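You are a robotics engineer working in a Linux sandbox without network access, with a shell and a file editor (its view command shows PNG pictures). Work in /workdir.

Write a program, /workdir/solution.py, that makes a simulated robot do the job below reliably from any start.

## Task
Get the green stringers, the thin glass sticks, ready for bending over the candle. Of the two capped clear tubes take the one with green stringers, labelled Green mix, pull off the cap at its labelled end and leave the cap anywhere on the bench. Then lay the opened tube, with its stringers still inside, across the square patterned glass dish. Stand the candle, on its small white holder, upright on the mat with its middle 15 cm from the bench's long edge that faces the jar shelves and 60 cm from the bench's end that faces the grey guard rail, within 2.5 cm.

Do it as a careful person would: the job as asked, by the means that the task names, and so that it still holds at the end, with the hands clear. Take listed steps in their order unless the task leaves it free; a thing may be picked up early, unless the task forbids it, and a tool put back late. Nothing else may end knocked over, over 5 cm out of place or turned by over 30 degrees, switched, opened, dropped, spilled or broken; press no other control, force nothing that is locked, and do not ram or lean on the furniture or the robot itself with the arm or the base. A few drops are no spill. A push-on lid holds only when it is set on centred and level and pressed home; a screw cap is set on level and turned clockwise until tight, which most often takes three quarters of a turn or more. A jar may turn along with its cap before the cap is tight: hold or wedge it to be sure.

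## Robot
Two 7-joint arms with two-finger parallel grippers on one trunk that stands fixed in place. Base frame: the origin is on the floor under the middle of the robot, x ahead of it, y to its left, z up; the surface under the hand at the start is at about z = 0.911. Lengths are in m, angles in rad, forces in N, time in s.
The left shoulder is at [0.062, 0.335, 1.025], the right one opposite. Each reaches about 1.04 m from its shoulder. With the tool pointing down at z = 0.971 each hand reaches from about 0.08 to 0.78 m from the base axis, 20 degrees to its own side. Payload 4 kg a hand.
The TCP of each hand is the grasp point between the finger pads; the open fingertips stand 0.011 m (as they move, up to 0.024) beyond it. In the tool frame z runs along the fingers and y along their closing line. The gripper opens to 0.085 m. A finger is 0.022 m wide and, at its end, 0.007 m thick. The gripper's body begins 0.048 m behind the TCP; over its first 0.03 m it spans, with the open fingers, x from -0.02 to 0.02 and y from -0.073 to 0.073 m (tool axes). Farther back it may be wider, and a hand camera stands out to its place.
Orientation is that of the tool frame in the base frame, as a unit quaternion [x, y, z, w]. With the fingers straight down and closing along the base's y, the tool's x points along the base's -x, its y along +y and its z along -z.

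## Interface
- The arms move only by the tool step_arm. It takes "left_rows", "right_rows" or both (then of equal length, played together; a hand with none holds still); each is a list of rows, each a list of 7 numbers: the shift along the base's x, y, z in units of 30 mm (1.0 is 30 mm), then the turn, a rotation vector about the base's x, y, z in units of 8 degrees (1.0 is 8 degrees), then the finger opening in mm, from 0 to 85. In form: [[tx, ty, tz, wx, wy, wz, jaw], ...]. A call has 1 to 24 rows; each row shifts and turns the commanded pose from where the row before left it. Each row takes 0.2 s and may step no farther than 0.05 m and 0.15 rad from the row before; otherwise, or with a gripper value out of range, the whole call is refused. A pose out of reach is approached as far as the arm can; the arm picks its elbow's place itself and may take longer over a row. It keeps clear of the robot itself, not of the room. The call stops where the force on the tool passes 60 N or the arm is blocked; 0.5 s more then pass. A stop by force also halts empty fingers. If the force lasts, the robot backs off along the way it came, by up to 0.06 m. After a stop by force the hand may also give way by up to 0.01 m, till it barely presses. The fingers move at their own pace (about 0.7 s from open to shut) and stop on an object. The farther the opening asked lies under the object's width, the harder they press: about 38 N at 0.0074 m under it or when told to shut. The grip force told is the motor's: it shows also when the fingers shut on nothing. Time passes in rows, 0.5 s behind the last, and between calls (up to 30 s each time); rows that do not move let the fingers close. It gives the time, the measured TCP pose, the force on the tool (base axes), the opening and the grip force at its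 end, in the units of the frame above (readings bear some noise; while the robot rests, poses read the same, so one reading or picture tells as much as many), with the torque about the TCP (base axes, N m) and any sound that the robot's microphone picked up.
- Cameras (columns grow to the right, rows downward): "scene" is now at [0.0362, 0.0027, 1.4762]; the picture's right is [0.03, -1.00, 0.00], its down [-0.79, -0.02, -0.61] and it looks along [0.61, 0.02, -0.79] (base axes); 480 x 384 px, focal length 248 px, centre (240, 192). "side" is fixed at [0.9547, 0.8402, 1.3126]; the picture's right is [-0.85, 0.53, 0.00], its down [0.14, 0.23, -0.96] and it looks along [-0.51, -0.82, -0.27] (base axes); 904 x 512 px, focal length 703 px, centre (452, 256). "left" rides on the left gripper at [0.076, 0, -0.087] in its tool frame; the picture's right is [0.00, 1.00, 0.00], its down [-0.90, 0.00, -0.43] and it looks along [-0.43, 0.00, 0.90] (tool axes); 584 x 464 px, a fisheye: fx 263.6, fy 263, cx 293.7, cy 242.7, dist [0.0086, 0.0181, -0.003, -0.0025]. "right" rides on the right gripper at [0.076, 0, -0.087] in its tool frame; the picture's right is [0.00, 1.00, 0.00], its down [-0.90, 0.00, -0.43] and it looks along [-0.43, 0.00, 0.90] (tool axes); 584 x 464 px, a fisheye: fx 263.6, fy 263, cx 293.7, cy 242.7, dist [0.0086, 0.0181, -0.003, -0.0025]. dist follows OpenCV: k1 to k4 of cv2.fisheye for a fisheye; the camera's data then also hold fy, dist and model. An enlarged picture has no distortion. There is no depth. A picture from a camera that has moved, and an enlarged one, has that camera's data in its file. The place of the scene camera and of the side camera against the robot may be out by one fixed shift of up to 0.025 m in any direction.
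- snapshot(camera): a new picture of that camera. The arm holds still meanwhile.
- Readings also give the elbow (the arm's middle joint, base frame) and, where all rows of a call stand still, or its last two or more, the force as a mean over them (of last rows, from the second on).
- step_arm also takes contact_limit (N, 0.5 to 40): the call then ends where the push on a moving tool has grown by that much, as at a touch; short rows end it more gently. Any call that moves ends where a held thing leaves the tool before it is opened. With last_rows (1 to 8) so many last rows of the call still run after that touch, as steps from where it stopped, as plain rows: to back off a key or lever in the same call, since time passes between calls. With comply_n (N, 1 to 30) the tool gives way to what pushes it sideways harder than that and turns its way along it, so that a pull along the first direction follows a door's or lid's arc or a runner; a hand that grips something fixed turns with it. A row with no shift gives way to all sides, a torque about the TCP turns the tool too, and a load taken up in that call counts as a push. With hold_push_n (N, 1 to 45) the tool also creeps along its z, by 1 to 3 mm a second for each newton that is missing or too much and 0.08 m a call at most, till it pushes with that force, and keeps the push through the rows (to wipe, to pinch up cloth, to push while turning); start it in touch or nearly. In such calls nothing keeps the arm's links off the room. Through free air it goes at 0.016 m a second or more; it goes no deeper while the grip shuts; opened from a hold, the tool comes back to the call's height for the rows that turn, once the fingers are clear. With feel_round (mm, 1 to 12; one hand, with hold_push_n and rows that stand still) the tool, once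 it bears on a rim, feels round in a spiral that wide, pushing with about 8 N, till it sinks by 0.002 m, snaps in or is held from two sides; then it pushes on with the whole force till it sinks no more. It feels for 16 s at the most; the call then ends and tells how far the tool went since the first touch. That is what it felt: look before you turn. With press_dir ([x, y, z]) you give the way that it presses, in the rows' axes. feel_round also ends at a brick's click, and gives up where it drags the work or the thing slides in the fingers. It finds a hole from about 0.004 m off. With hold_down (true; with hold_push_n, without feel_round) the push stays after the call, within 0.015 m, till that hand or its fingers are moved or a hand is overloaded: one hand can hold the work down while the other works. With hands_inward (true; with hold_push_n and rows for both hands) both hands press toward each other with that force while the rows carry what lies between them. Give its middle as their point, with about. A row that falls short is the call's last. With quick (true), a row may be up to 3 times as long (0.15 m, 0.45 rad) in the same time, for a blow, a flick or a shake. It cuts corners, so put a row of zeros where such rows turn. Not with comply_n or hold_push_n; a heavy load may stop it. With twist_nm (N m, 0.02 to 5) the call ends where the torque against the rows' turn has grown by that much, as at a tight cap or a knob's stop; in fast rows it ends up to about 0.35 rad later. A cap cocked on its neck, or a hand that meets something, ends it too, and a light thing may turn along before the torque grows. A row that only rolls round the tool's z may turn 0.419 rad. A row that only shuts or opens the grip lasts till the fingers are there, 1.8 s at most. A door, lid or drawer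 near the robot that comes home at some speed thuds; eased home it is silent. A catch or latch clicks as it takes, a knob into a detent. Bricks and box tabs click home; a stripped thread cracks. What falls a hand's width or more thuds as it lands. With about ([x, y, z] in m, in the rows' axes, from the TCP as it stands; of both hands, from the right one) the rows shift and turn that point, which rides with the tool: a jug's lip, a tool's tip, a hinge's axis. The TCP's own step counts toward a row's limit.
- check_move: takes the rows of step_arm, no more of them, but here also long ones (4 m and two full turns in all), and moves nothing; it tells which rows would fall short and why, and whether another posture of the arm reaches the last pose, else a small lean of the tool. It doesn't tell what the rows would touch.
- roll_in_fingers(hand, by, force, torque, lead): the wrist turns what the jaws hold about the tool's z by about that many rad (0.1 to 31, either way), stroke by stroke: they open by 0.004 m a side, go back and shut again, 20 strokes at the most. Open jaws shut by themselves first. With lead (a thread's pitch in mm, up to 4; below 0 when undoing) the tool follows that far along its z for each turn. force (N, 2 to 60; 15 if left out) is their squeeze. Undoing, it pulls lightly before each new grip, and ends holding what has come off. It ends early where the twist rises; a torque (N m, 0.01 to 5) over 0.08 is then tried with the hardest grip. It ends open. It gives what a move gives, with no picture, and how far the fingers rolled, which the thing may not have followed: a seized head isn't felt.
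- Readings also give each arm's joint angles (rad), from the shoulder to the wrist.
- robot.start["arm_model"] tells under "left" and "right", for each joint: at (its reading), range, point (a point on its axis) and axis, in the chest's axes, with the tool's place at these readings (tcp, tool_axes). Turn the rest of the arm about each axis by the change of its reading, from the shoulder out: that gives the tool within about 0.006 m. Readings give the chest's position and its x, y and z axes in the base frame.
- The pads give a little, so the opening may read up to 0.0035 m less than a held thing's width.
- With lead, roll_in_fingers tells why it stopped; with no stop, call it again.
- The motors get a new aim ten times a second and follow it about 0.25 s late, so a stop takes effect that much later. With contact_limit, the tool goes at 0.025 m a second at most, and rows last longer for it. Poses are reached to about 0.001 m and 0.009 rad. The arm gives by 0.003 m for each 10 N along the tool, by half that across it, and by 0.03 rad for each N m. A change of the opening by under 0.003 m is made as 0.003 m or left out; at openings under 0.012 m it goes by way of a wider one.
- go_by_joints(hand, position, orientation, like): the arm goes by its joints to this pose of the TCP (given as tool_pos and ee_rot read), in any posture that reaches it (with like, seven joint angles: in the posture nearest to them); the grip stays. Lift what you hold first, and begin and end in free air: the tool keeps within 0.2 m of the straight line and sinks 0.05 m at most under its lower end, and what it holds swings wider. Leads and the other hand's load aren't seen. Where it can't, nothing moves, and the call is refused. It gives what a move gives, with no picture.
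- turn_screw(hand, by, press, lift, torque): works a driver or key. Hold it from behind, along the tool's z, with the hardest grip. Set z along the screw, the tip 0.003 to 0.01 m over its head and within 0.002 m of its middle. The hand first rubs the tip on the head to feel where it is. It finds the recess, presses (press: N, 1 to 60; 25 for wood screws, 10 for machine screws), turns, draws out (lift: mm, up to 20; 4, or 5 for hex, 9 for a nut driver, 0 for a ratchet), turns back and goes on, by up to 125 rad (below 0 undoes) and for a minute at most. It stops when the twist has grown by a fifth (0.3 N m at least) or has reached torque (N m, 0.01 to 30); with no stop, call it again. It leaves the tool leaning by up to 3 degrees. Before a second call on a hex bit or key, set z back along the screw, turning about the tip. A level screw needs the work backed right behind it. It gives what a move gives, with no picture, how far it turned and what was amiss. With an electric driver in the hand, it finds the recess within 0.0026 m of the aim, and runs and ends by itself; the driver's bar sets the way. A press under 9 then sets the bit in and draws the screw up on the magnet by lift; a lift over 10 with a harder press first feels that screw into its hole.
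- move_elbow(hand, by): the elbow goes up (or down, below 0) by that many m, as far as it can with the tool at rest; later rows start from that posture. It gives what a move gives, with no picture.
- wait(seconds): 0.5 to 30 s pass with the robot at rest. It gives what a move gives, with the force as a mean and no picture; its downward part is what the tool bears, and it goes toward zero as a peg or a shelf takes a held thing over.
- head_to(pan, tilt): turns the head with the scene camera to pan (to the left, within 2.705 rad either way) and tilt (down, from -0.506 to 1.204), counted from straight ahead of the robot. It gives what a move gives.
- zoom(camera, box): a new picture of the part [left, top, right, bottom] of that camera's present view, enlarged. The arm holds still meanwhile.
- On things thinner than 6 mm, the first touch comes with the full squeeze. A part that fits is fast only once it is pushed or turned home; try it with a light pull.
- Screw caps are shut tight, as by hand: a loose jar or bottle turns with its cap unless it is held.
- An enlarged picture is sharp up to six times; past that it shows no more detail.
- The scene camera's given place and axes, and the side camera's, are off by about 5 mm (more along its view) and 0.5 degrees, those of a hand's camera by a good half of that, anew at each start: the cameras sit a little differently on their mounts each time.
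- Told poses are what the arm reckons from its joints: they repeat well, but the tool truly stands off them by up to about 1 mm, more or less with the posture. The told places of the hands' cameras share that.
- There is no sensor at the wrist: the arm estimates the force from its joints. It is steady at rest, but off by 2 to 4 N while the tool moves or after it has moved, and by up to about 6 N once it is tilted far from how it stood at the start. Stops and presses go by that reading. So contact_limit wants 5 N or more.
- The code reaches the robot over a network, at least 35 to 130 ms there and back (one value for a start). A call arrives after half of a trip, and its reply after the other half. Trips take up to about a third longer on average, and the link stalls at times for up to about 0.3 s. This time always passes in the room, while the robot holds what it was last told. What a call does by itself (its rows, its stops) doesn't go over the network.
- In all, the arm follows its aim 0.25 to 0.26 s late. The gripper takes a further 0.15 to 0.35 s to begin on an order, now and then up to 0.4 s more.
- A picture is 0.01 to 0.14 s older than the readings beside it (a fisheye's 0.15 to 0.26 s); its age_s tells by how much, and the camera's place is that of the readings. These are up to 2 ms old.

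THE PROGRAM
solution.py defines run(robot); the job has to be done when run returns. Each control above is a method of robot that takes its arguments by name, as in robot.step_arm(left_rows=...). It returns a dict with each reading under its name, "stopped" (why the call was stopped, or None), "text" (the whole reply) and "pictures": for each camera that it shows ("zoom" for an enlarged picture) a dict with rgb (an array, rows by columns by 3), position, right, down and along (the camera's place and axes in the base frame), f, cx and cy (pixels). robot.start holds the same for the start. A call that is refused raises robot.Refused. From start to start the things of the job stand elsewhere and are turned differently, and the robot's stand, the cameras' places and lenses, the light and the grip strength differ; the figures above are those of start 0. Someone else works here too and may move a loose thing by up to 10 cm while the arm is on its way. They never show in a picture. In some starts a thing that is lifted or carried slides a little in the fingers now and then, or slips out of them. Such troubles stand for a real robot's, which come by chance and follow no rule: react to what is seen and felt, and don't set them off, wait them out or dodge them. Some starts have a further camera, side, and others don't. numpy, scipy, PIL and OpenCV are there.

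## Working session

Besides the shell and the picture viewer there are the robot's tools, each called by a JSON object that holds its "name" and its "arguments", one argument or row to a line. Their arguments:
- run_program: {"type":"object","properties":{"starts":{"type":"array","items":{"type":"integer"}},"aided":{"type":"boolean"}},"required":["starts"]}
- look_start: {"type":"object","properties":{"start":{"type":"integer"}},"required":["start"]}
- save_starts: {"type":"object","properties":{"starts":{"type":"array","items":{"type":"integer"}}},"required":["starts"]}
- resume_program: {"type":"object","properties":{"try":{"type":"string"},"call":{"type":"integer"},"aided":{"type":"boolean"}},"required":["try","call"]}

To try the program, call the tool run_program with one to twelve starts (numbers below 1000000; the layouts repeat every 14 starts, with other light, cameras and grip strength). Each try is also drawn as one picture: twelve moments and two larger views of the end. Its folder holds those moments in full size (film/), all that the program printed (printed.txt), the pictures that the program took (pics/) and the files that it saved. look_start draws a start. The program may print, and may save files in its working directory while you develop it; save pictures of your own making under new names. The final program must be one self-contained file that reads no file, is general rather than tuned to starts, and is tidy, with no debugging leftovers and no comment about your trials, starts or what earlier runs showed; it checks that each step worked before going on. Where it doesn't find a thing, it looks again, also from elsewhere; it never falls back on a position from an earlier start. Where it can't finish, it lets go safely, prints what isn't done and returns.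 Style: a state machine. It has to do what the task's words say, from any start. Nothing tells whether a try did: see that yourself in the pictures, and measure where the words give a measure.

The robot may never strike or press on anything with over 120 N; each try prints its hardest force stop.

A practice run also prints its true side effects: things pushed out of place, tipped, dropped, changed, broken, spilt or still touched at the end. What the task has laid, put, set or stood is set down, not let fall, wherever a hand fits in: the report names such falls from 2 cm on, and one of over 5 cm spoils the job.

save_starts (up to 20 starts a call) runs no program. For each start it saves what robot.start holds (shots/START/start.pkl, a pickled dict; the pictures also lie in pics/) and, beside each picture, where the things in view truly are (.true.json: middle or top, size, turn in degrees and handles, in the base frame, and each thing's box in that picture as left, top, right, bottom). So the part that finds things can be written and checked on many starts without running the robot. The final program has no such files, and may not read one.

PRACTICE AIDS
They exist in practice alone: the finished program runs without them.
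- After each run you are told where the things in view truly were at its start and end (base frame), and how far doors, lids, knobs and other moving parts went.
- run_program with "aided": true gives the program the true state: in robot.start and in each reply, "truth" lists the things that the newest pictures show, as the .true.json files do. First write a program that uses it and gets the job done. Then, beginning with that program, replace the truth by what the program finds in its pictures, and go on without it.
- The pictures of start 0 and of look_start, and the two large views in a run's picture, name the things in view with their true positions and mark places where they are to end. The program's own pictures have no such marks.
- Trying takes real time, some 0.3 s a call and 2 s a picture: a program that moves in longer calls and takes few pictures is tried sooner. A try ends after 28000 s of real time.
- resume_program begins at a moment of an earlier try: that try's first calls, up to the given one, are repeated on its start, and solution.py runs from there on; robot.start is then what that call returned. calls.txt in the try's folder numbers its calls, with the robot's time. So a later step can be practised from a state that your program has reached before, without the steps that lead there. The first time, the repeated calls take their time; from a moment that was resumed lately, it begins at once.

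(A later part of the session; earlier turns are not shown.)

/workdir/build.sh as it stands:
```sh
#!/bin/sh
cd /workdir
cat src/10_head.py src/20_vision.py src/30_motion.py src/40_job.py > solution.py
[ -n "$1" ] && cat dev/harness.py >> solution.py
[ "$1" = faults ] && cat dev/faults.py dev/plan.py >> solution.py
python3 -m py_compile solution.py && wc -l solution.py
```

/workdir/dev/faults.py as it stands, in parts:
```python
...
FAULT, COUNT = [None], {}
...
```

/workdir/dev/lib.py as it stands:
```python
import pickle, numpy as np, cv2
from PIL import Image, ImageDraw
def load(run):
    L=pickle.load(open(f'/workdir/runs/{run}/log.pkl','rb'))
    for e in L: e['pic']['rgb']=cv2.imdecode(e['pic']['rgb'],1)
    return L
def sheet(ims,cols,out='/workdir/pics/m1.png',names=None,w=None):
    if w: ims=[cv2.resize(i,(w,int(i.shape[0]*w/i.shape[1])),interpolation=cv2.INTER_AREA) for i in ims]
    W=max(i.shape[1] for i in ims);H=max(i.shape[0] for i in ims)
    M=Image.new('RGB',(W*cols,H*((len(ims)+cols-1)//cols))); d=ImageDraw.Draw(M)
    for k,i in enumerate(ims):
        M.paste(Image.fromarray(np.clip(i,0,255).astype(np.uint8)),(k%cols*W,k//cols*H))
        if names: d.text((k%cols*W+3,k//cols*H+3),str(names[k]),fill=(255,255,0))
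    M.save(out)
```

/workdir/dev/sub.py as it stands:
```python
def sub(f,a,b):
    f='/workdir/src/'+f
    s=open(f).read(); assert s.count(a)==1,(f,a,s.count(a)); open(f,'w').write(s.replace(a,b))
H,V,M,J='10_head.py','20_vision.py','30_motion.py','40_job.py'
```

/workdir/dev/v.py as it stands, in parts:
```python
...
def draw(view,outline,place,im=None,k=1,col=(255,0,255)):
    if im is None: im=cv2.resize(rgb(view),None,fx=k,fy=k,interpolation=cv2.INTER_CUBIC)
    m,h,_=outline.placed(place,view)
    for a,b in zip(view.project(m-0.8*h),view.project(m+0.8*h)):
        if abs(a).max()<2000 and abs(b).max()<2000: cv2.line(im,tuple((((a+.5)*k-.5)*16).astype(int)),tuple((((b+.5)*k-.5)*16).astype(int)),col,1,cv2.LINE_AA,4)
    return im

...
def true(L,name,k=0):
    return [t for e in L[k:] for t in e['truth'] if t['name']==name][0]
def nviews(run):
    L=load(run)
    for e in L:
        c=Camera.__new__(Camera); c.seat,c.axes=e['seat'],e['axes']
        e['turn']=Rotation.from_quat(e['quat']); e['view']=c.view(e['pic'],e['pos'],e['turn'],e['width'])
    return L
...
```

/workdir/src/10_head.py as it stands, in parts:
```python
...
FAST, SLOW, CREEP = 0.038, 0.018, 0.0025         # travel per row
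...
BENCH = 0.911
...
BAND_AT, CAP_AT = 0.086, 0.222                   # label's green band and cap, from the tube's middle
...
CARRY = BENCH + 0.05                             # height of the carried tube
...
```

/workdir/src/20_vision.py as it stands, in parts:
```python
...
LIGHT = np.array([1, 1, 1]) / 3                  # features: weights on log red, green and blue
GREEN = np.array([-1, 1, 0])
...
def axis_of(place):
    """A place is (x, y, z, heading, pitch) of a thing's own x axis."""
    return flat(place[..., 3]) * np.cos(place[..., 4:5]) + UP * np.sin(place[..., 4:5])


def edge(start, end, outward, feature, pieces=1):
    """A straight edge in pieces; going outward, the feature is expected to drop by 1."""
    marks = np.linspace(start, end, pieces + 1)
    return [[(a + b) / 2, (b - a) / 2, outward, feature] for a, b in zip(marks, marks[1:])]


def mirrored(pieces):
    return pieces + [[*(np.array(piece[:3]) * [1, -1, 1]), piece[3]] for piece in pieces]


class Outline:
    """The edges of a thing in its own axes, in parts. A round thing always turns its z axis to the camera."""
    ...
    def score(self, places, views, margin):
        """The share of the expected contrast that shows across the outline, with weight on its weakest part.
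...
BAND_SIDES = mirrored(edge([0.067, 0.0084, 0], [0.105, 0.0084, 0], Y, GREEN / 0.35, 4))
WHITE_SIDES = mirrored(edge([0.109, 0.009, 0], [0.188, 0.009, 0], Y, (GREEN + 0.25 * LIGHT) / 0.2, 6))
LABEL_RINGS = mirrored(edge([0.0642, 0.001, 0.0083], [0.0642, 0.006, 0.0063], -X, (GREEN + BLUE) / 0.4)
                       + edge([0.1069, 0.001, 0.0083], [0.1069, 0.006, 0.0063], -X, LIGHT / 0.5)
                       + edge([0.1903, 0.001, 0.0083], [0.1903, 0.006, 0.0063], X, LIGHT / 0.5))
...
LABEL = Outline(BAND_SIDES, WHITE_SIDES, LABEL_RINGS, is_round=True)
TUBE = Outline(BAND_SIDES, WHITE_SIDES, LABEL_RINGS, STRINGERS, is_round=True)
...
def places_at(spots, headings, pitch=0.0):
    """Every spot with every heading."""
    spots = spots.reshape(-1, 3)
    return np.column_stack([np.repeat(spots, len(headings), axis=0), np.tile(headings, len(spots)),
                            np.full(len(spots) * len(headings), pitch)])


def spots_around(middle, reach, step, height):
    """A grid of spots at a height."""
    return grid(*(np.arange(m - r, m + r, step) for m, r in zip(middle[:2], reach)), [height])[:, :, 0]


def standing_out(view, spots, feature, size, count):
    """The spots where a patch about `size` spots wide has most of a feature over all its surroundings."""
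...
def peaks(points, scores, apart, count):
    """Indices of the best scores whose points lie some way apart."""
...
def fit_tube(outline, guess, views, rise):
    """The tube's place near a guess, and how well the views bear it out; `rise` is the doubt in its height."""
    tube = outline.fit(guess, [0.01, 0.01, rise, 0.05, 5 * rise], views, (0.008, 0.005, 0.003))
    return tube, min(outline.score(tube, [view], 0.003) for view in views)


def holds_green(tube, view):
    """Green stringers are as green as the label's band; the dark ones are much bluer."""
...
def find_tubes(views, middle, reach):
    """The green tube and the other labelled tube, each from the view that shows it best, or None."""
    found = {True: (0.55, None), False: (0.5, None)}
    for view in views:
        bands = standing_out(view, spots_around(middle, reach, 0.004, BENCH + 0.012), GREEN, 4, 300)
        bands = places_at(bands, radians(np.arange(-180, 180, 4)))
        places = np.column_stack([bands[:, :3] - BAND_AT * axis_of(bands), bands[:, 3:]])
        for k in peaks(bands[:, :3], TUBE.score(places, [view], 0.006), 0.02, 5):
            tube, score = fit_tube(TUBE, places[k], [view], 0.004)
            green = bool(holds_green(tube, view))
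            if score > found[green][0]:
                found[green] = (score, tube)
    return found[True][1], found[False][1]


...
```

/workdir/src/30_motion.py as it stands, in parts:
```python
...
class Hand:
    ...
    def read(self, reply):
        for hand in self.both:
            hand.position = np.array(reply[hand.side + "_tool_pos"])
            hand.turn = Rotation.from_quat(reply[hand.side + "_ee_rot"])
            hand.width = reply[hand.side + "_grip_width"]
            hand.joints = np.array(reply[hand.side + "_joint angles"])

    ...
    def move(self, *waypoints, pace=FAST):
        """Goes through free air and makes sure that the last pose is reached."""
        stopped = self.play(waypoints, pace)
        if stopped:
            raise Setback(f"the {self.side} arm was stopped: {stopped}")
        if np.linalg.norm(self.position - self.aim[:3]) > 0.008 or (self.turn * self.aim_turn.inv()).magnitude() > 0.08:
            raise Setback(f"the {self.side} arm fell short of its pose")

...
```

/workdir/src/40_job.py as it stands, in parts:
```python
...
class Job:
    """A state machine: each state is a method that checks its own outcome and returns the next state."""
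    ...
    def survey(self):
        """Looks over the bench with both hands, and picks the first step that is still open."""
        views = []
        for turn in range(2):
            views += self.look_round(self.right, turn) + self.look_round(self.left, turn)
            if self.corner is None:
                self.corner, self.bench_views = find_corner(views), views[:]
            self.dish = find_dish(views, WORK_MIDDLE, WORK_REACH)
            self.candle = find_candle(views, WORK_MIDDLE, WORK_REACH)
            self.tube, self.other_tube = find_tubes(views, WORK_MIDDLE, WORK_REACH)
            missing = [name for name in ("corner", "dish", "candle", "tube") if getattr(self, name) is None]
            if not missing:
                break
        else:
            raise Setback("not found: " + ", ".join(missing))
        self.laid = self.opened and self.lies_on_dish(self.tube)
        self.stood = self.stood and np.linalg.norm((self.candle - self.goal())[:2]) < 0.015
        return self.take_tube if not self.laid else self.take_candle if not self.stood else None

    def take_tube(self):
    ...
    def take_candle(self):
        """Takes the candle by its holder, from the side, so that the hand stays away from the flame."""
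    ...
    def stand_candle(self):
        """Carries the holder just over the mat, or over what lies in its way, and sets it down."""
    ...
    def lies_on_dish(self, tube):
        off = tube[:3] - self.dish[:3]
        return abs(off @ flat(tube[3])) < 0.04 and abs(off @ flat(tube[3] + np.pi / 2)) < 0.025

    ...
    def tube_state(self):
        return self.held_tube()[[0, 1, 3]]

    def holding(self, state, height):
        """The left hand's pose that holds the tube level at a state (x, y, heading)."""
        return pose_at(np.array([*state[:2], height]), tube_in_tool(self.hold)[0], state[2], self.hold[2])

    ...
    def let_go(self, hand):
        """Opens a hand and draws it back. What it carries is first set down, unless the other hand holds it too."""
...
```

{"name": "run_program", "arguments": {
  "starts": [1,2,4,5,6,9],
  "aided": true
}}

```text
start 1: the program ran to its end; ended at 251 s after 173 calls; force stops 0; side effects: none; picture: runs/020_start1/film.png
truly, at the start (base frame, m): stringer tube middle [0.508, -0.226, 0.921], turned 69.0 degrees; fused glass dish middle [0.477, 0.306, 0.923], turned -79.0 degrees; kiln post middle [0.524, 0.05, 0.92], turned 87.0 degrees; mesh mat top [0.55, 0.01, 0.911], turned 90.0 degrees; stringer tube middle [0.518, -0.258, 0.921], turned 70.0 degrees; stringer bundle middle [0.506, -0.225, 0.92], turned 69.0 degrees; stringer bundle middle [0.516, -0.257, 0.92], turned 70.0 degrees; stringer section middle [0.38, 0.149, 0.912], turned to 0.0 degrees (shut 0.0, open 135.0); stringer section middle [0.375, -0.095, 0.912], turned to -0.0 degrees (shut 0.0, open 135.0); stringer section middle [0.382, -0.092, 0.912], turned to 0.0 degrees (shut 0.0, open 135.0); candle middle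 [0.524, 0.052, 0.968], turned 90.0 degrees; tweezers middle [0.457, -0.064, 0.912], turned -6.0 degrees; tweezers arm middle [0.469, -0.065, 0.916], turned to -0.0 degrees (shut 0.0, open 4.0); tube cap middle [0.671, -0.372, 0.916], turned 90.0 degrees; stringer section middle [0.702, -0.263, 0.914], turned to 0.0 degrees (shut 0.0, open 135.0); stringer section middle [0.71, -0.248, 0.912], turned to 0.0 degrees (shut 0.0, open 135.0)
truly, at the end (base frame, m): stringer tube middle [0.479, 0.307, 0.934], turned 101.0 degrees; fused glass dish middle [0.477, 0.306, 0.923], turned -79.0 degrees; kiln post middle [0.426, 0.02, 0.92], turned 101.0 degrees; mesh mat top [0.55, 0.01, 0.911], turned 90.0 degrees; tube cap middle [0.549, -0.427, 0.915], turned -65.0 degrees; stringer bundle middle [0.477, 0.307, 0.933], turned 101.0 degrees; tube cap middle [0.671, -0.372, 0.916], turned 90.0 degrees; tube cap middle [0.724, -0.335, 0.921], turned 70.0 degrees; stringer bundle middle [0.516, -0.257, 0.92], turned 70.0 degrees; stringer tube middle [0.518, -0.258, 0.921], turned 70.0 degrees; stringer tube middle [0.708, -0.269, 0.919], turned -116.0 degrees; stringer section middle [0.715, -0.272, 0.915], turned to 0.0 degrees (shut 0.0, open 135.0); stringer section middle [0.747, -0.292, 0.915], turned to 0.0 degrees (shut 0.0, open 135.0); stringer section middle [0.702, -0.263, 0.914], turned to 0.0 degrees (shut 0.0, open 135.0); stringer section middle [0.737, -0.28, 0.914], turned to 0.0 degrees (shut 0.0, open 135.0); stringer section middle [0.75, -0.289, 0.915], turned to 0.0 degrees (shut 0.0, open 135.0)
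truly, parts that move: stringer section turns from 0 (shut) to 135 (open) degrees: 0 at the start, 0 to 0 on the way, 0 at the end; stringer section turns from 0 (shut) to 135 (open) degrees: -0 at the start, -0 to -0 on the way, -0 at the end; stringer section turns from 0 (shut) to 135 (open) degrees: 0 at the start, 0 to 0 on the way, 0 at the end; tweezers arm turns from 0 (shut) to 4 (open) degrees: -0 at the start, -0 to -0 on the way, -0 at the end; stringer section turns from 0 (shut) to 135 (open) degrees: 0 at the start, 0 to 0 on the way, 0 at the end; stringer section turns from 0 (shut) to 135 (open) degrees: 0 at the start, 0 to 0 on the way, 0 at the end; stringer section turns from 0 (shut) to 135 (open) degrees: 0 at the start, 0 to 0 on the way, 0 at the end; stringer section turns from 0 (shut) to 135 (open) degrees: -0 at the start, -0 to -0 on the way, -0 at the end
FAULT: dropped ('drop', 'pull_cap', 'right', 3, 0, 'left') [ 0.4168 -0.1127  0.982 ] 0.0
pull_cap: injected slip
The job is done.
survey take_tube present_tube pull_cap recover survey take_tube present_tube pull_cap put_cap lay_tube take_candle stand_candle survey

start 2: the program ran to its end; ended at 249 s after 169 calls; force stops 0; side effects: none; picture: runs/020_start2/film.png
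truly, at the start (base frame, m): stringer tube middle [0.458, -0.276, 0.921], turned 69.0 degrees; fused glass dish middle [0.424, 0.181, 0.923], turned -167.0 degrees; kiln post middle [0.474, 0.0, 0.92], turned 87.0 degrees; mesh mat top [0.5, -0.04, 0.911], turned 90.0 degrees; candle middle [0.474, 0.002, 0.968], turned 90.0 degrees; stringer tube middle [0.468, -0.308, 0.921], turned 70.0 degrees; stringer bundle middle [0.456, -0.275, 0.92], turned 69.0 degrees; stringer section middle [0.415, -0.207, 0.914], turned to -0.0 degrees (shut 0.0, open 135.0); stringer section middle [0.401, -0.197, 0.914], turned to 0.0 degrees (shut 0.0, open 135.0); stringer section middle [0.419, -0.203, 0.914], turned to -0.0 degrees (shut 0.0, open 135.0); stringer section middle [0.384, -0.187, 0.914], turned to -0.0 degrees (shut 0.0, open 135.0); stringer section middle [0.436, -0.214, 0.914], turned to 0.0 degrees (shut 0.0, open 135.0); stringer bundle middle [0.466, -0.308, 0.92], turned 70.0 degrees; stringer section middle [0.45, -0.224, 0.914], turned to -0.0 degrees (shut 0.0, open 135.0); stringer section middle [0.441, -0.211, 0.914], turned to 0.0 degrees (shut 0.0, open 135.0); stringer section middle [0.454, -0.22, 0.914], turned to -0.0 degrees (shut 0.0, open 135.0)
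truly, at the end (base frame, m): stringer tube middle [0.426, 0.18, 0.934], turned 102.0 degrees; fused glass dish middle [0.425, 0.18, 0.923], turned -168.0 degrees; kiln post middle [0.371, -0.024, 0.92], turned 102.0 degrees; mesh mat top [0.5, -0.04, 0.911], turned 90.0 degrees; tube cap middle [0.621, -0.422, 0.916], turned 90.0 degrees; tube cap middle [0.493, -0.488, 0.915], turned -61.0 degrees; tube cap middle [0.674, -0.385, 0.921], turned 70.0 degrees; stringer tube middle [0.658, -0.319, 0.919], turned -116.0 degrees; stringer section middle [0.687, -0.33, 0.914], turned to 0.0 degrees (shut 0.0, open 135.0); stringer bundle middle [0.466, -0.308, 0.92], turned 70.0 degrees; stringer section middle [0.581, -0.279, 0.914], turned to -0.0 degrees (shut 0.0, open 135.0); stringer tube middle [0.467, -0.309, 0.921], turned 70.0 degrees; stringer section middle [0.546, -0.262, 0.914], turned to -0.0 degrees (shut 0.0, open 135.0); stringer bundle middle [0.426, 0.18, 0.933], turned 102.0 degrees; stringer section middle [0.441, -0.211, 0.914], turned to 0.0 degrees (shut 0.0, open 135.0); stringer section middle [0.419, -0.203, 0.914], turned to -0.0 degrees (shut 0.0, open 135.0)
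truly, parts that move: stringer section turns from 0 (shut) to 135 (open) degrees: -0 at the start, -0 to -0 on the way, -0 at the end; stringer section turns from 0 (shut) to 135 (open) degrees: 0 at the start, 0 to 0 on the way, 0 at the end; stringer section turns from 0 (shut) to 135 (open) degrees: -0 at the start, -0 to -0 on the way, -0 at the end; stringer section turns from 0 (shut) to 135 (open) degrees: -0 at the start, -0 to -0 on the way, -0 at the end; stringer section turns from 0 (shut) to 135 (open) degrees: 0 at the start, 0 to 0 on the way, 0 at the end; stringer section turns from 0 (shut) to 135 (open) degrees: -0 at the start, -0 to -0 on the way, -0 at the end; stringer section turns from 0 (shut) to 135 (open) degrees: 0 at the start, 0 to 0 on the way, 0 at the end; stringer section turns from 0 (shut) to 135 (open) degrees: -0 at the start, -0 to -0 on the way, -0 at the end
FAULT: dropped ('drop', 'lay_tube', 'left', 2, 0.6) [0.3413 0.0948 0.9773] 0.0
lay_tube: injected slip
The job is done.
survey take_tube present_tube pull_cap put_cap lay_tube recover survey take_tube lay_tube take_candle stand_candle survey

start 4: the program ran to its end; ended at 399 s after 236 calls; force stops 0; side effects: none; picture: runs/020_start4/film.png
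truly, at the start (base frame, m): stringer tube middle [0.508, -0.226, 0.921], turned 69.0 degrees; fused glass dish middle [0.423, 0.284, 0.923], turned -90.0 degrees; kiln post middle [0.524, 0.05, 0.92], turned 87.0 degrees; mesh mat top [0.55, 0.01, 0.911], turned 90.0 degrees; tweezers middle [0.457, -0.064, 0.912], turned -6.0 degrees; candle middle [0.524, 0.052, 0.968], turned 90.0 degrees; tweezers arm middle [0.469, -0.065, 0.916], turned to -0.0 degrees (shut 0.0, open 4.0); stringer bundle middle [0.506, -0.225, 0.92], turned 69.0 degrees; stringer tube middle [0.518, -0.258, 0.921], turned 70.0 degrees; stringer bundle middle [0.516, -0.257, 0.92], turned 70.0 degrees; thick glass stringer middle [0.61, -0.221, 0.915], turned 154.0 degrees; stringer section middle [0.626, -0.217, 0.912], turned to -0.0 degrees (shut 0.0, open 135.0); stringer section middle [0.637, -0.213, 0.912], turned to -0.0 degrees (shut 0.0, open 135.0); stringer section middle [0.645, -0.238, 0.915], turned to 0.0 degrees (shut 0.0, open 135.0); glass tile middle [0.671, 0.151, 0.915], turned 110.0 degrees; stringer section middle [0.661, -0.234, 0.912], turned to -0.0 degrees (shut 0.0, open 135.0)
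truly, at the end (base frame, m): stringer tube middle [0.381, 0.24, 0.936], turned 1.0 degrees; fused glass dish middle [0.423, 0.284, 0.923], turned -90.0 degrees; kiln post middle [0.524, 0.05, 0.92], turned 87.0 degrees; mesh mat top [0.55, 0.01, 0.911], turned 90.0 degrees; stringer bundle middle [0.38, 0.24, 0.935], turned 1.0 degrees; tube cap middle [0.545, -0.43, 0.915], turned -110.0 degrees; tube cap middle [0.671, -0.372, 0.916], turned 90.0 degrees; stringer section middle [0.476, 0.134, 0.912], turned to -0.0 degrees (shut 0.0, open 135.0); tube cap middle [0.724, -0.335, 0.921], turned 70.0 degrees; stringer bundle middle [0.516, -0.258, 0.92], turned 70.0 degrees; stringer tube middle [0.518, -0.258, 0.921], turned 70.0 degrees; stringer section middle [0.676, -0.258, 0.914], turned to 0.0 degrees (shut 0.0, open 135.0); stringer section middle [0.712, -0.275, 0.915], turned to 0.0 degrees (shut 0.0, open 135.0); stringer tube middle [0.708, -0.269, 0.919], turned -116.0 degrees; stringer section middle [0.662, -0.248, 0.915], turned to 0.0 degrees (shut 0.0, open 135.0); stringer section middle [0.68, -0.255, 0.915], turned to 0.0 degrees (shut 0.0, open 135.0)
truly, parts that move: tweezers arm turns from 0 (shut) to 4 (open) degrees: -0 at the start, -0 to -0 on the way, -0 at the end; stringer section turns from 0 (shut) to 135 (open) degrees: -0 at the start, -0 to -0 on the way, -0 at the end; stringer section turns from 0 (shut) to 135 (open) degrees: -0 at the start, -0 to -0 on the way, -0 at the end; stringer section turns from 0 (shut) to 135 (open) degrees: 0 at the start, 0 to 0 on the way, 0 at the end; stringer section turns from 0 (shut) to 135 (open) degrees: -0 at the start, -0 to -0 on the way, -0 at the end; stringer section turns from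 0 (shut) to 135 (open) degrees: 0 at the start, 0 to 0 on the way, 0 at the end; stringer section turns from 0 (shut) to 135 (open) degrees: 0 at the start, 0 to 0 on the way, 0 at the end; stringer section turns from 0 (shut) to 135 (open) degrees: -0 at the start, -0 to -0 on the way, -0 at the end
FAULT: dropped ('drop', 'lay_tube', 'left', 3, 0) [0.3794 0.2473 0.9767] 0.0
lay_tube: injected slip
take_tube: the tube no longer lies where it was seen
take_tube: the tube no longer lies where it was seen
take_tube: the tube no longer lies where it was seen
take_tube: the tube no longer lies where it was seen
take_tube: the tube no longer lies where it was seen
take_tube: the tube no longer lies where it was seen
take_tube: the tube no longer lies where it was seen
take_tube: the tube no longer lies where it was seen
Not done: laying the tube across the dish; standing the candle at its place.
survey take_tube present_tube pull_cap put_cap lay_tube recover survey take_tube recover survey take_tube recover survey take_tube recover survey take_tube recover survey take_tube recover survey take_tube recover survey take_tube recover survey take_tube

start 5: the program ran to its end; ended at 183 s after 131 calls; force stops 0; side effects: none; picture: runs/020_start5/film.png
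truly, at the start (base frame, m): stringer tube middle [0.458, -0.226, 0.921], turned 69.0 degrees; fused glass dish middle [0.478, 0.27, 0.923], turned 1.0 degrees; kiln post middle [0.474, 0.05, 0.92], turned 87.0 degrees; mesh mat top [0.5, 0.01, 0.911], turned 90.0 degrees; stringer tube middle [0.468, -0.258, 0.921], turned 70.0 degrees; stringer section middle [0.362, 0.144, 0.912], turned to 0.0 degrees (shut 0.0, open 135.0); stringer section middle [0.33, 0.149, 0.912], turned to 0.0 degrees (shut 0.0, open 135.0); stringer bundle middle [0.456, -0.225, 0.92], turned 69.0 degrees; candle middle [0.474, 0.052, 0.968], turned 90.0 degrees; stringer bundle middle [0.466, -0.258, 0.92], turned 70.0 degrees; stringer section middle [0.401, -0.147, 0.914], turned to 0.0 degrees (shut 0.0, open 135.0); stringer section middle [0.384, -0.137, 0.914], turned to -0.0 degrees (shut 0.0, open 135.0); stringer section middle [0.325, -0.095, 0.912], turned to -0.0 degrees (shut 0.0, open 135.0); stringer section middle [0.332, -0.092, 0.912], turned to 0.0 degrees (shut 0.0, open 135.0); tweezers arm middle [0.419, -0.065, 0.916], turned to -0.0 degrees (shut 0.0, open 4.0); tweezers middle [0.407, -0.064, 0.912], turned -6.0 degrees
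truly, at the end (base frame, m): stringer tube middle [0.48, 0.269, 0.934], turned 92.0 degrees; fused glass dish middle [0.478, 0.27, 0.923], turned 1.0 degrees; kiln post middle [0.372, 0.026, 0.92], turned 101.0 degrees; mesh mat top [0.5, 0.01, 0.911], turned 90.0 degrees; tube cap middle [0.529, -0.46, 0.915], turned -10.0 degrees; tube cap middle [0.621, -0.372, 0.916], turned 90.0 degrees; tube cap middle [0.674, -0.335, 0.921], turned 70.0 degrees; stringer bundle middle [0.478, 0.269, 0.933], turned 91.0 degrees; stringer tube middle [0.658, -0.269, 0.919], turned -116.0 degrees; stringer bundle middle [0.466, -0.258, 0.92], turned 70.0 degrees; stringer tube middle [0.467, -0.258, 0.921], turned 70.0 degrees; glass tile middle [0.65, 0.168, 0.915], turned 125.0 degrees; glass tile middle [0.682, 0.187, 0.912], turned 145.0 degrees; glass tile middle [0.621, 0.151, 0.915], turned 110.0 degrees; gas lighter middle [0.835, 0.38, 0.919], turned 90.0 degrees; lighter trigger middle [0.842, 0.356, 0.919], slid to -0.0 (shut 0.0, open 0.007)
truly, parts that move: stringer section turns from 0 (shut) to 135 (open) degrees: 0 at the start, 0 to 0 on the way, 0 at the end; stringer section turns from 0 (shut) to 135 (open) degrees: 0 at the start, 0 to 0 on the way, 0 at the end; stringer section turns from 0 (shut) to 135 (open) degrees: 0 at the start, 0 to 0 on the way, 0 at the end; stringer section turns from 0 (shut) to 135 (open) degrees: -0 at the start, -0 to -0 on the way, -0 at the end; stringer section turns from 0 (shut) to 135 (open) degrees: -0 at the start, -0 to -0 on the way, -0 at the end; stringer section turns from 0 (shut) to 135 (open) degrees: 0 at the start, 0 to 0 on the way, 0 at the end; tweezers arm turns from 0 (shut) to 4 (open) degrees: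 -0 at the start, -0 to -0 on the way, -0 at the end; stringer section turns from 0 (shut) to 135 (open) degrees: -0 at the start, -0 to -0 on the way, -0 at the end
FAULT: dropped ('drop', 'put_cap', 'right', 1, 0.3) [ 0.5365 -0.4438  0.9636] 0.0
put_cap: injected slip
The job is done.
survey take_tube present_tube pull_cap put_cap recover lay_tube take_candle stand_candle survey

start 6: the program ran to its end; ended at 234 s after 174 calls; force stops 0; side effects: none; picture: runs/020_start6/film.png
truly, at the start (base frame, m): stringer tube middle [0.458, -0.226, 0.921], turned 69.0 degrees; fused glass dish middle [0.437, 0.309, 0.923], turned 1.0 degrees; kiln post middle [0.474, 0.05, 0.92], turned 87.0 degrees; mesh mat top [0.5, 0.01, 0.911], turned 90.0 degrees; candle middle [0.474, 0.052, 0.968], turned 90.0 degrees; stringer section middle [0.441, -0.161, 0.914], turned to 0.0 degrees (shut 0.0, open 135.0); tweezers middle [0.407, -0.064, 0.912], turned -6.0 degrees; stringer bundle middle [0.456, -0.225, 0.92], turned 69.0 degrees; tweezers arm middle [0.419, -0.065, 0.916], turned to -0.0 degrees (shut 0.0, open 4.0); stringer tube middle [0.468, -0.258, 0.921], turned 70.0 degrees; stringer bundle middle [0.466, -0.258, 0.92], turned 70.0 degrees; stringer section middle [0.511, -0.195, 0.914], turned to -0.0 degrees (shut 0.0, open 135.0); stringer section middle [0.54, -0.199, 0.912], turned to -0.0 degrees (shut 0.0, open 135.0); glass stringer middle [0.523, 0.119, 0.912], turned -9.0 degrees; stringer section middle [0.546, -0.212, 0.914], turned to -0.0 degrees (shut 0.0, open 135.0); stringer section middle [0.551, -0.196, 0.912], turned to -0.0 degrees (shut 0.0, open 135.0)
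truly, at the end (base frame, m): stringer tube middle [0.439, 0.309, 0.934], turned 91.0 degrees; fused glass dish middle [0.437, 0.309, 0.923], turned 1.0 degrees; kiln post middle [0.375, 0.026, 0.92], turned 102.0 degrees; mesh mat top [0.5, 0.01, 0.911], turned 90.0 degrees; tube cap middle [0.621, -0.372, 0.916], turned 90.0 degrees; tube cap middle [0.508, -0.355, 0.921], turned 21.0 degrees; stringer bundle middle [0.439, 0.309, 0.933], turned 91.0 degrees; tube cap middle [0.674, -0.335, 0.921], turned 70.0 degrees; stringer tube middle [0.658, -0.269, 0.919], turned -116.0 degrees; stringer section middle [0.687, -0.28, 0.914], turned to 0.0 degrees (shut 0.0, open 135.0); stringer section middle [0.652, -0.263, 0.914], turned to 0.0 degrees (shut 0.0, open 135.0); stringer section middle [0.722, -0.296, 0.915], turned to 0.0 degrees (shut 0.0, open 135.0); stringer section middle [0.683, -0.269, 0.912], turned to -0.0 degrees (shut 0.0, open 135.0); thick glass stringer middle [0.617, -0.246, 0.914], turned 154.0 degrees; stringer section middle [0.757, -0.313, 0.915], turned to 0.0 degrees (shut 0.0, open 135.0); stringer section middle [0.647, -0.252, 0.912], turned to -0.0 degrees (shut 0.0, open 135.0)
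truly, parts that move: stringer section turns from 0 (shut) to 135 (open) degrees: 0 at the start, 0 to 0 on the way, 0 at the end; tweezers arm turns from 0 (shut) to 4 (open) degrees: -0 at the start, -0 to -0 on the way, -0 at the end; stringer section turns from 0 (shut) to 135 (open) degrees: -0 at the start, -0 to -0 on the way, -0 at the end; stringer section turns from 0 (shut) to 135 (open) degrees: -0 at the start, -0 to -0 on the way, -0 at the end; stringer section turns from 0 (shut) to 135 (open) degrees: -0 at the start, -0 to -0 on the way, -0 at the end; stringer section turns from 0 (shut) to 135 (open) degrees: -0 at the start, -0 to -0 on the way, -0 at the end; stringer section turns from 0 (shut) to 135 (open) degrees: -0 at the start, -0 to -0 on the way, -0 at the end; stringer section turns from 0 (shut) to 135 (open) degrees: -0 at the start, -0 to -0 on the way, -0 at the end
FAULT: dropped ('drop', 'pull_cap', 'right', 4, 0, 'left') [ 0.418  -0.1154  0.9764] 0.0
pull_cap: injected slip
pull_cap: the tube's end is bare already
The job is done.
survey take_tube present_tube pull_cap recover survey take_tube present_tube pull_cap recover lay_tube take_candle stand_candle survey

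start 9: the program ran to its end; ended at 238 s after 164 calls; force stops 0; side effects: none; picture: runs/020_start9/film.png
truly, at the start (base frame, m): stringer tube middle [0.458, -0.276, 0.921], turned 69.0 degrees; fused glass dish middle [0.394, 0.222, 0.923], turned 141.0 degrees; kiln post middle [0.474, 0.0, 0.92], turned 87.0 degrees; mesh mat top [0.5, -0.04, 0.911], turned 90.0 degrees; candle middle [0.474, 0.002, 0.968], turned 90.0 degrees; stringer section middle [0.415, -0.207, 0.914], turned to -0.0 degrees (shut 0.0, open 135.0); stringer section middle [0.401, -0.197, 0.914], turned to 0.0 degrees (shut 0.0, open 135.0); stringer section middle [0.419, -0.204, 0.914], turned to -0.0 degrees (shut 0.0, open 135.0); stringer section middle [0.436, -0.214, 0.914], turned to 0.0 degrees (shut 0.0, open 135.0); stringer section middle [0.384, -0.187, 0.914], turned to -0.0 degrees (shut 0.0, open 135.0); stringer bundle middle [0.456, -0.276, 0.92], turned 69.0 degrees; stringer section middle [0.441, -0.211, 0.914], turned to 0.0 degrees (shut 0.0, open 135.0); stringer section middle [0.45, -0.224, 0.914], turned to -0.0 degrees (shut 0.0, open 135.0); stringer section middle [0.454, -0.221, 0.914], turned to -0.0 degrees (shut 0.0, open 135.0); stringer section middle [0.432, -0.197, 0.912], turned to -0.0 degrees (shut 0.0, open 135.0); stringer section middle [0.397, -0.18, 0.912], turned to -0.0 degrees (shut 0.0, open 135.0)
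truly, at the end (base frame, m): stringer tube middle [0.394, 0.221, 0.934], turned -39.0 degrees; fused glass dish middle [0.394, 0.222, 0.923], turned 141.0 degrees; kiln post middle [0.372, -0.025, 0.92], turned 102.0 degrees; mesh mat top [0.5, -0.04, 0.911], turned 90.0 degrees; tube cap middle [0.621, -0.423, 0.916], turned 90.0 degrees; tube cap middle [0.493, -0.475, 0.915], turned -65.0 degrees; tube cap middle [0.674, -0.385, 0.921], turned 70.0 degrees; stringer tube middle [0.658, -0.32, 0.919], turned -116.0 degrees; stringer bundle middle [0.466, -0.308, 0.92], turned 70.0 degrees; stringer tube middle [0.467, -0.308, 0.921], turned 70.0 degrees; stringer bundle middle [0.394, 0.222, 0.933], turned -39.0 degrees
truly, parts that move: stringer section turns from 0 (shut) to 135 (open) degrees: -0 at the start, -0 to -0 on the way, -0 at the end; stringer section turns from 0 (shut) to 135 (open) degrees: 0 at the start, 0 to 0 on the way, 0 at the end; stringer section turns from 0 (shut) to 135 (open) degrees: -0 at the start, -0 to -0 on the way, -0 at the end; stringer section turns from 0 (shut) to 135 (open) degrees: 0 at the start, 0 to 0 on the way, 0 at the end; stringer section turns from 0 (shut) to 135 (open) degrees: -0 at the start, -0 to -0 on the way, -0 at the end; stringer section turns from 0 (shut) to 135 (open) degrees: 0 at the start, 0 to 0 on the way, 0 at the end; stringer section turns from 0 (shut) to 135 (open) degrees: -0 at the start, -0 to -0 on the way, -0 at the end; stringer section turns from 0 (shut) to 135 (open) degrees: -0 at the start, -0 to -0 on the way, -0 at the end
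FAULT: dropped ('drop', 'lay_tube', 'left', 2, 0.5) [0.3421 0.126  0.979 ] 0.0
lay_tube: injected slip
The job is done.
survey take_tube present_tube pull_cap put_cap lay_tube recover survey take_tube lay_tube take_candle stand_candle survey
```

```bash
cd /workdir && cat > /tmp/a.py <<'E'
exec(open('/workdir/dev/v.py').read())
np.set_printoptions(precision=3,suppress=True,linewidth=170)
T,N=pickle.load(open('/workdir/runs/020_start4/trace.pkl','rb'))
for t in T[6:13]: print(t['state'],t['pics'],t['tube'])
L=nviews('020_start4')
k=[t['pics'] for t in T if t['state']=='take_tube'][1]-1
WM,WR=np.array([0.52,0.0]),np.array([0.32,0.62])
tr=np.array([0.381,0.24,0.936,radians(-89),0])
ims=[]
for j in range(k-5,k+1):
    v=L[j]['view']; g,o=find_tubes([v],WM,WR)
    print(j,L[j]['side'],v.position,g,None if g is None else round(float(TUBE.score(g,[v],0.003)),2),'true',fit_tube(TUBE,tr,[v],0.004))
    if j>=k-3:
        im=draw(v,TUBE,tr,col=(0,255,255))
        ims.append(im if g is None else draw(v,TUBE,g,im))
sheet(ims,2)
E
python3 /tmp/a.py
```

```text
recover 21 [ 0.508 -0.226  0.922 -0.367 -0.002]
survey 26 [ 0.376  0.238  0.924 -1.549  0.008]
take_tube 27 [ 0.376  0.238  0.924 -1.549  0.008]
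recover 27 [ 0.376  0.238  0.924 -1.549  0.008]
survey 32 [ 0.379  0.231  0.923 -1.547  0.001]
take_tube 33 [ 0.379  0.231  0.923 -1.547  0.001]
recover 33 [ 0.379  0.231  0.923 -1.547  0.001]
21 right [ 0.482 -0.329  1.254] [ 0.375  0.258  0.923 -1.54  -0.002] 0.63 true (array([ 0.38 ,  0.242,  0.936, -1.549, -0.001]), np.float64(0.588345815058029))
22 right [ 0.571 -0.299  1.298] [ 0.374  0.251  0.923 -1.549  0.001] 0.58 true (array([ 0.381,  0.239,  0.936, -1.554, -0.001]), np.float64(0.5452452776214433))
23 right [ 0.58  -0.498  1.29 ] None None true (array([ 0.38 ,  0.24 ,  0.936, -1.555,  0.   ]), np.float64(0.4153154136701709))
24 left [0.503 0.269 1.269] [ 0.376  0.238  0.924 -1.549  0.008] 0.65 true (array([ 0.38 ,  0.242,  0.934, -1.554, -0.006]), np.float64(0.6813451713985867))
25 left [0.5   0.48  1.294] [ 0.38   0.232  0.923 -1.546  0.001] 0.65 true (array([ 0.383,  0.242,  0.935, -1.548, -0.006]), np.float64(0.6794214160255496))
26 left [0.295 0.283 1.227] None None true (array([ 0.381,  0.24 ,  0.935, -1.551, -0.007]), np.float64(0.4997656714348566))
```

View /workdir/pics/m1.png

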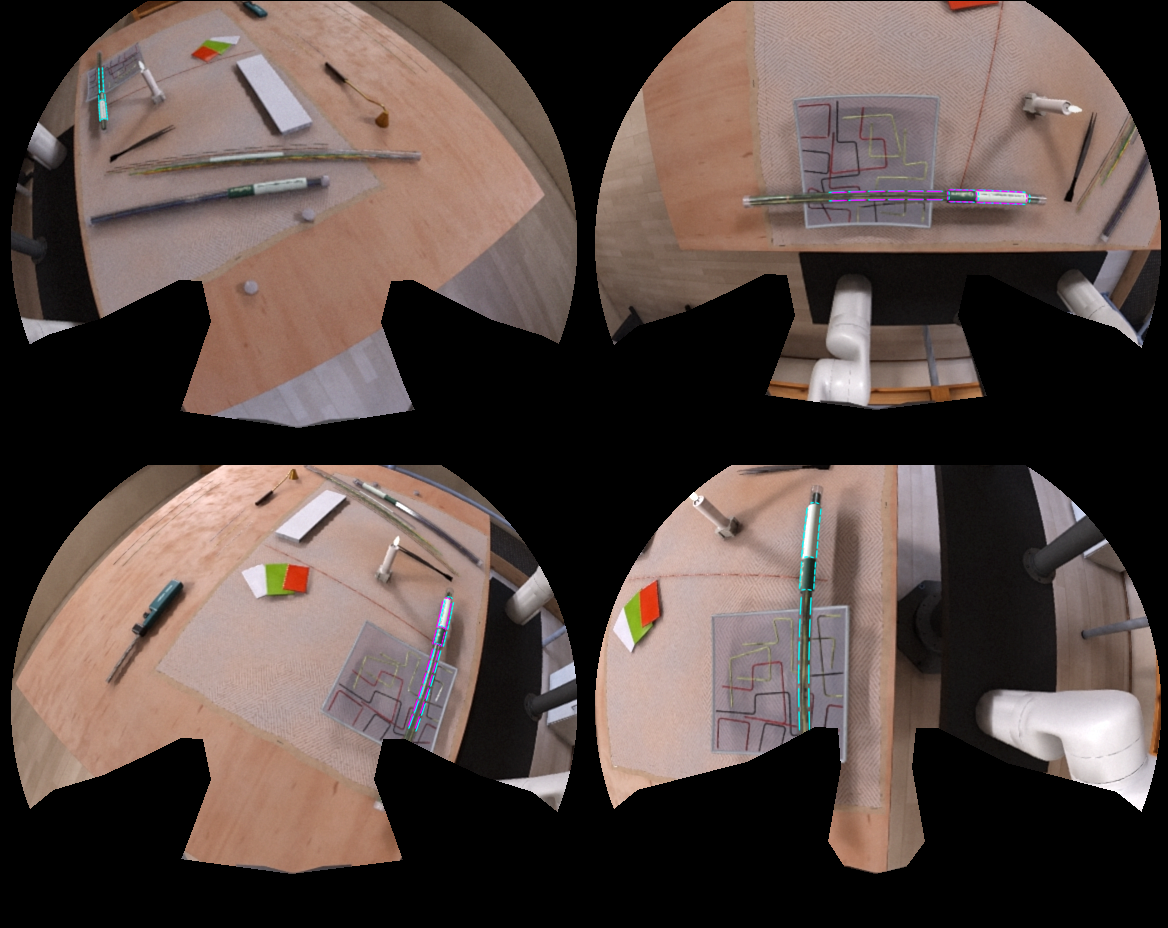

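```bash
cd /workdir && cat > /tmp/a.py <<'E'
exec(open('/workdir/dev/v.py').read())
np.set_printoptions(precision=2,suppress=True,linewidth=170)
import os
rows={'mat':[],'dish':[]}
feats=[GREEN/0.15,(GREEN-0.3*LIGHT)/0.25,(GREEN-0.5*LIGHT)/0.3,-LIGHT/0.3]
parts=[Outline(p,is_round=True) for p in (BAND_SIDES,WHITE_SIDES,LABEL_RINGS)]+[Outline(mirrored(edge([-0.1, 0.0058, 0], [0.06, 0.0058, 0], Y, f, 6)),is_round=True) for f in feats]
for r in sorted(os.listdir('/workdir/runs')):
    if not r.startswith(('015','017','020_start4')): continue
    L=nviews(r)
    for k,e in enumerate(L[:40]):
        if e['tag'] not in('survey','take_tube','lay_tube') or e['width']<0.02: continue
        ts=[t for t in e['truth'] if t['name']=='stringer tube']
        for t in ts:
            on=t['centre'][2]>0.93 and t['centre'][2]<0.94
            if not on and not (abs(t['yaw']-69)<0.6 and k<8): continue
            p=np.array([*t['centre'],radians(t['yaw']-90),0]); v=e['view']
            if np.linalg.norm(v.position-p[:3])>0.5: continue
            p,s=fit_tube(TUBE,p,[v],0.004)
            if s==-1: continue
            rows['dish' if on else 'mat'].append([s,LABEL.score(p,[v],0.003)]+[o.score(p,[v],0.003) for o in parts])
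for k,R in rows.items():
    R=np.array(R); print(k,len(R),' TUBE LABEL band white rings | stringer variants')
    for q in (0,5,25,50): print(q,np.percentile(R,q,axis=0))
E
python3 /tmp/a.py
```

```text
mat 83  TUBE LABEL band white rings | stringer variants
0 [ 0.61  0.73  0.69  0.66  0.94  0.5   0.31  0.25 -0.12]
5 [0.65 0.78 0.74 0.79 0.95 0.52 0.46 0.42 0.02]
25 [0.79 0.93 0.9  1.   0.97 0.7  0.59 0.55 0.23]
50 [0.85 0.97 0.99 1.   0.99 0.78 0.66 0.62 0.43]
dish 57  TUBE LABEL band white rings | stringer variants
0 [ 0.46  0.66  0.58  0.52  0.72  0.24  0.25  0.15 -0.28]
5 [ 0.56  0.67  0.65  0.71  0.86  0.37  0.36  0.29 -0.12]
25 [0.68 0.81 0.74 0.97 0.93 0.57 0.58 0.6  0.44]
50 [0.74 0.84 0.88 1.   0.99 0.64 0.7  0.71 0.53]
```

```bash
cd /workdir && python3 - <<'E'
exec(open('/workdir/dev/sub.py').read())
sub(V,'''    """The tube's place near a guess, and how well the views bear it out; `rise` is the doubt in its height."""''',
'''    """The tube's place near a guess, and how well its label shows there; `rise` is the doubt in its height."""''')
sub(V,"min(outline.score(tube, [view], 0.003) for view in views)","min(LABEL.score(tube, [view], 0.003) for view in views)")
sub(J,"self.laid = self.opened and self.lies_on_dish(self.tube)","self.laid = self.laid and self.lies_on_dish(self.tube)")
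E
cat > /tmp/a.py <<'E'
exec(open('/workdir/dev/v.py').read())
np.set_printoptions(precision=2,suppress=True,linewidth=170)
import os
WM,WR=np.array([0.52,0.0]),np.array([0.32,0.62])
good=[];bad=[];dark=[];wrong=0
for r in sorted(os.listdir('/workdir/runs')):
    if not r.startswith(('015','017')): continue
    L=nviews(r); m=np.array(true(L,'mesh mat')['centre'])-[0.55,0.01,0.911]; dish=np.array(true(L,'fused glass dish')['centre'])
    for k,e in enumerate(L[:45]):
        if e['tag']!='survey': continue
        g=np.array([0.508,-0.226,0.921])+m if k<14 else dish; d=np.array([0.518,-0.258,0.921])+m
        view=e['view']
        bands = standing_out(view, spots_around(WM, WR, 0.004, BENCH + 0.012), GREEN, 4, 300)
        bands = places_at(bands, radians(np.arange(-180, 180, 4)))
        places = np.column_stack([bands[:, :3] - BAND_AT * axis_of(bands), bands[:, 3:]])
        for j in peaks(bands[:, :3], TUBE.score(places, [view], 0.006), 0.02, 5):
            tube, score = fit_tube(TUBE, places[j], [view], 0.004); gr=holds_green(tube,view)
            eg,ed=np.linalg.norm((tube[:3]-g)[:2]),np.linalg.norm((tube[:3]-d)[:2])
            if eg<0.025 and eg<ed: good.append((score,eg,gr))
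            elif ed<0.025: dark.append((score,ed,gr))
            else: bad.append((round(float(score),2),r,k,bool(gr),np.round(tube,2).tolist()))
for n,R in (('green',good),('dark',dark)):
    R=np.array(R,float); print(n,len(R),np.percentile(R[:,0],[0,5,25,50,100]),'err',np.percentile(R[:,1]*1000,[50,90,100]),'green share of those >0.55',R[R[:,0]>0.55,2].mean())
for b in sorted(bad)[::-1][:8]: print(b)
E
time python3 /tmp/a.py
```

```text
Traceback (most recent call last):
  File "/tmp/a.py", line 8, in <module>
    L=nviews(r); m=np.array(true(L,'mesh mat')['centre'])-[0.55,0.01,0.911]; dish=np.array(true(L,'fused glass dish')['centre'])
                            ~~~~~~~~~~~~~~~~~~^^^^^^^^^^
KeyError: 'centre'

real	0m1.123s
user	0m0.963s
sys	0m0.179s
```

```bash
cd /workdir && sed -i "s/m=np.array(true(L,'mesh mat')\['centre'\])-\[0.55,0.01,0.911\]/m=np.array(true(L,'kiln post')['centre'])-[0.524,0.05,0.92]/" /tmp/a.py && time python3 /tmp/a.py
```

```text
green 183 [-0.01  0.17  0.31  0.65  1.  ] err [ 9.46 23.1  24.97] green share of those >0.55 1.0
dark 140 [-1.    0.26  0.39  0.85  1.  ] err [ 3.23 22.71 24.92] green share of those >0.55 0.0
(0.7, '015_start117', 29, True, [0.48, 0.31, 0.92, 0.07, 0.0])
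(0.69, '017_start117', 31, True, [0.48, 0.3, 0.92, 0.07, 0.0])
(0.65, '017_start33', 31, True, [0.48, 0.3, 0.92, 0.07, 0.0])
(0.59, '017_start34', 2, True, [0.82, 0.43, 0.92, -1.53, 0.0])
(0.56, '017_start35', 2, True, [0.82, 0.48, 0.92, -1.48, -0.0])
(0.56, '015_start13', 38, True, [0.83, 0.45, 0.92, -1.54, -0.0])
(0.56, '015_start11', 2, True, [0.83, 0.45, 0.92, -1.54, 0.0])
(0.55, '017_start34', 31, True, [0.83, 0.28, 0.92, 1.51, 0.0])
real	1m35.212s
user	1m27.442s
sys	0m4.671s
```

```bash
cd /workdir && python3 - <<'E'
exec(open('/workdir/dev/sub.py').read())
sub(V,'''each from the view that shows it best, or None."""
    found = {True: (0.55, None), False: (0.5, None)}''','''each from a near view that shows it well, or None."""
    found = {True: (-np.inf, None), False: (-np.inf, None)}''')
sub(V,'''            green = bool(holds_green(tube, view))
            if score > found[green][0]:
                found[green] = (score, tube)
''','''            green, merit = bool(holds_green(tube, view)), score - 0.6 * np.linalg.norm(tube[:3] - view.position)
            if score > 0.6 and merit > found[green][0]:
                found[green] = (merit, tube)
''')
E
cat > /tmp/a.py <<'E'
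exec(open('/workdir/dev/v.py').read())
np.set_printoptions(precision=0,suppress=True,linewidth=170)
import os
WM,WR=np.array([0.52,0.0]),np.array([0.32,0.62])
for r in sorted(os.listdir('/workdir/runs')):
    if not r.startswith(('015','017')): continue
    L=nviews(r); m=np.array(true(L,'kiln post')['centre'])-[0.524,0.05,0.92]; dish=np.array(true(L,'fused glass dish')['centre'])
    g=np.array([0.508,-0.226,0.921])+m; d=np.array([0.518,-0.258,0.921])+m
    ks=[k for k,e in enumerate(L) if e['tag']=='survey']; kt=[k for k,e in enumerate(L) if e['tag']=='take_tube'][0]
    out=[]
    for V,t,mid,rch in (([L[k]['view'] for k in ks[:5]],g,WM,WR),([L[kt]['view']],g,g[:2]+[0.08,-0.03],np.array([.14,.14])),([L[k]['view'] for k in [k for k in ks if k>20][:5]],dish,WM,WR)):
        a,b=find_tubes(V,mid,rch); out+= [None if a is None else 1000*(a[:2]-t[:2]), None if b is None else 1000*(b[:2]-d[:2])]
    print(r,*out)
L=nviews('020_start4'); print(find_tubes([L[26]['view']],np.array([.38,.15]),np.array([.14,.14]))[0]*1000)
E
time python3 /tmp/a.py
```

```text
015_start102 [-1.  1.] [-0.  1.] [-1.  2.] [-0.  1.] [3. 1.] [-1.  1.]
015_start11 [-1.  2.] [-1.  3.] [-0.  2.] [0. 2.] [2. 3.] [-1.  3.]
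015_start117 [-0.  2.] [0. 3.] [-3.  1.] [-3.  1.] [ 2. -1.] [-0.  3.]
015_start13 [ 1. -1.] [ 1. -1.] [-2.  1.] [-2.  2.] [-1. -1.] [1. 0.]
015_start22 [-1.  1.] [-1.  2.] [-2.  2.] [-1.  1.] [ 3. -2.] [-2.  0.]
015_start29 [-0.  0.] [-0.  1.] [-1.  2.] [-0.  2.] [3. 4.] [-1.  2.]
017_start117 [-0.  2.] [0. 3.] [-3.  1.] [-3.  1.] [ 0. -0.] [1. 3.]
017_start23 [-2.  1.] [-2.  2.] [-1.  1.] [-0.  1.] [-3. -1.] [-1.  2.]
017_start26 [ 1. -0.] [1. 1.] [-1.  0.] [0. 0.] [-4. -3.] [1. 1.]
017_start30 [-0.  1.] [-1.  1.] [-1.  1.] [-1.  0.] [ 1. -2.] [-0.  1.]
017_start32 [-1.  0.] [-1.  1.] [-0.  3.] [1. 3.] [2. 4.] [-1.  1.]
017_start33 [2. 2.] [2. 2.] [-3. -1.] [-3. -2.] [ 2. -1.] [2. 2.]
017_start34 [-1.  1.] [-1.  1.] [-2.  2.] [-2.  2.] [-1.  4.] [-0.  2.]
017_start35 [0. 1.] [1. 2.] [-1.  2.] [-1.  3.] [-0. -0.] [1. 0.]
[  385.   236.   924. -1556.    14.]
real	1m31.215s
user	1m21.128s
sys	0m4.874s
```

```bash
cd /workdir && cat >> dev/faults.py <<'E'
_jobrun = Job.run
def _prelude_run(self):
    f = FAULT[0]
    if f and f[0] == "move":
        self.survey()
        if "tube" in f[1]:
            self.take_tube()
            self.left.move(self.holding(self.tube_state() + f[1]["tube"], CARRY), pace=SLOW)
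            self.let_go(self.left); self.survey()
        if "candle" in f[1]:
            there = self.candle + [*f[1]["candle"], 0]
            self.goal = lambda: there
            self.take_candle(); self.stand_candle(); del self.goal; self.stood = False
        print("PRELUDE done", f[1])
    _jobrun(self)
Job.run = _prelude_run
E
cat > dev/plan.py <<'E'
PLAN = {4: ("drop", "lay_tube", "left", 3, 0), 1: ("drop", "lay_tube", "left", 2, 0.6),
        2: ("move", {"candle": (-0.07, -0.06)}), 5: ("move", {"candle": (0.085, -0.04)}),
        9: ("move", {"tube": (-0.02, -0.085, 0.0)}), 6: ("move", {"tube": (0.04, 0.075, 0.1), "candle": (-0.09, 0.035)})}
E
./build.sh faults
```

```text
1123 solution.py
```

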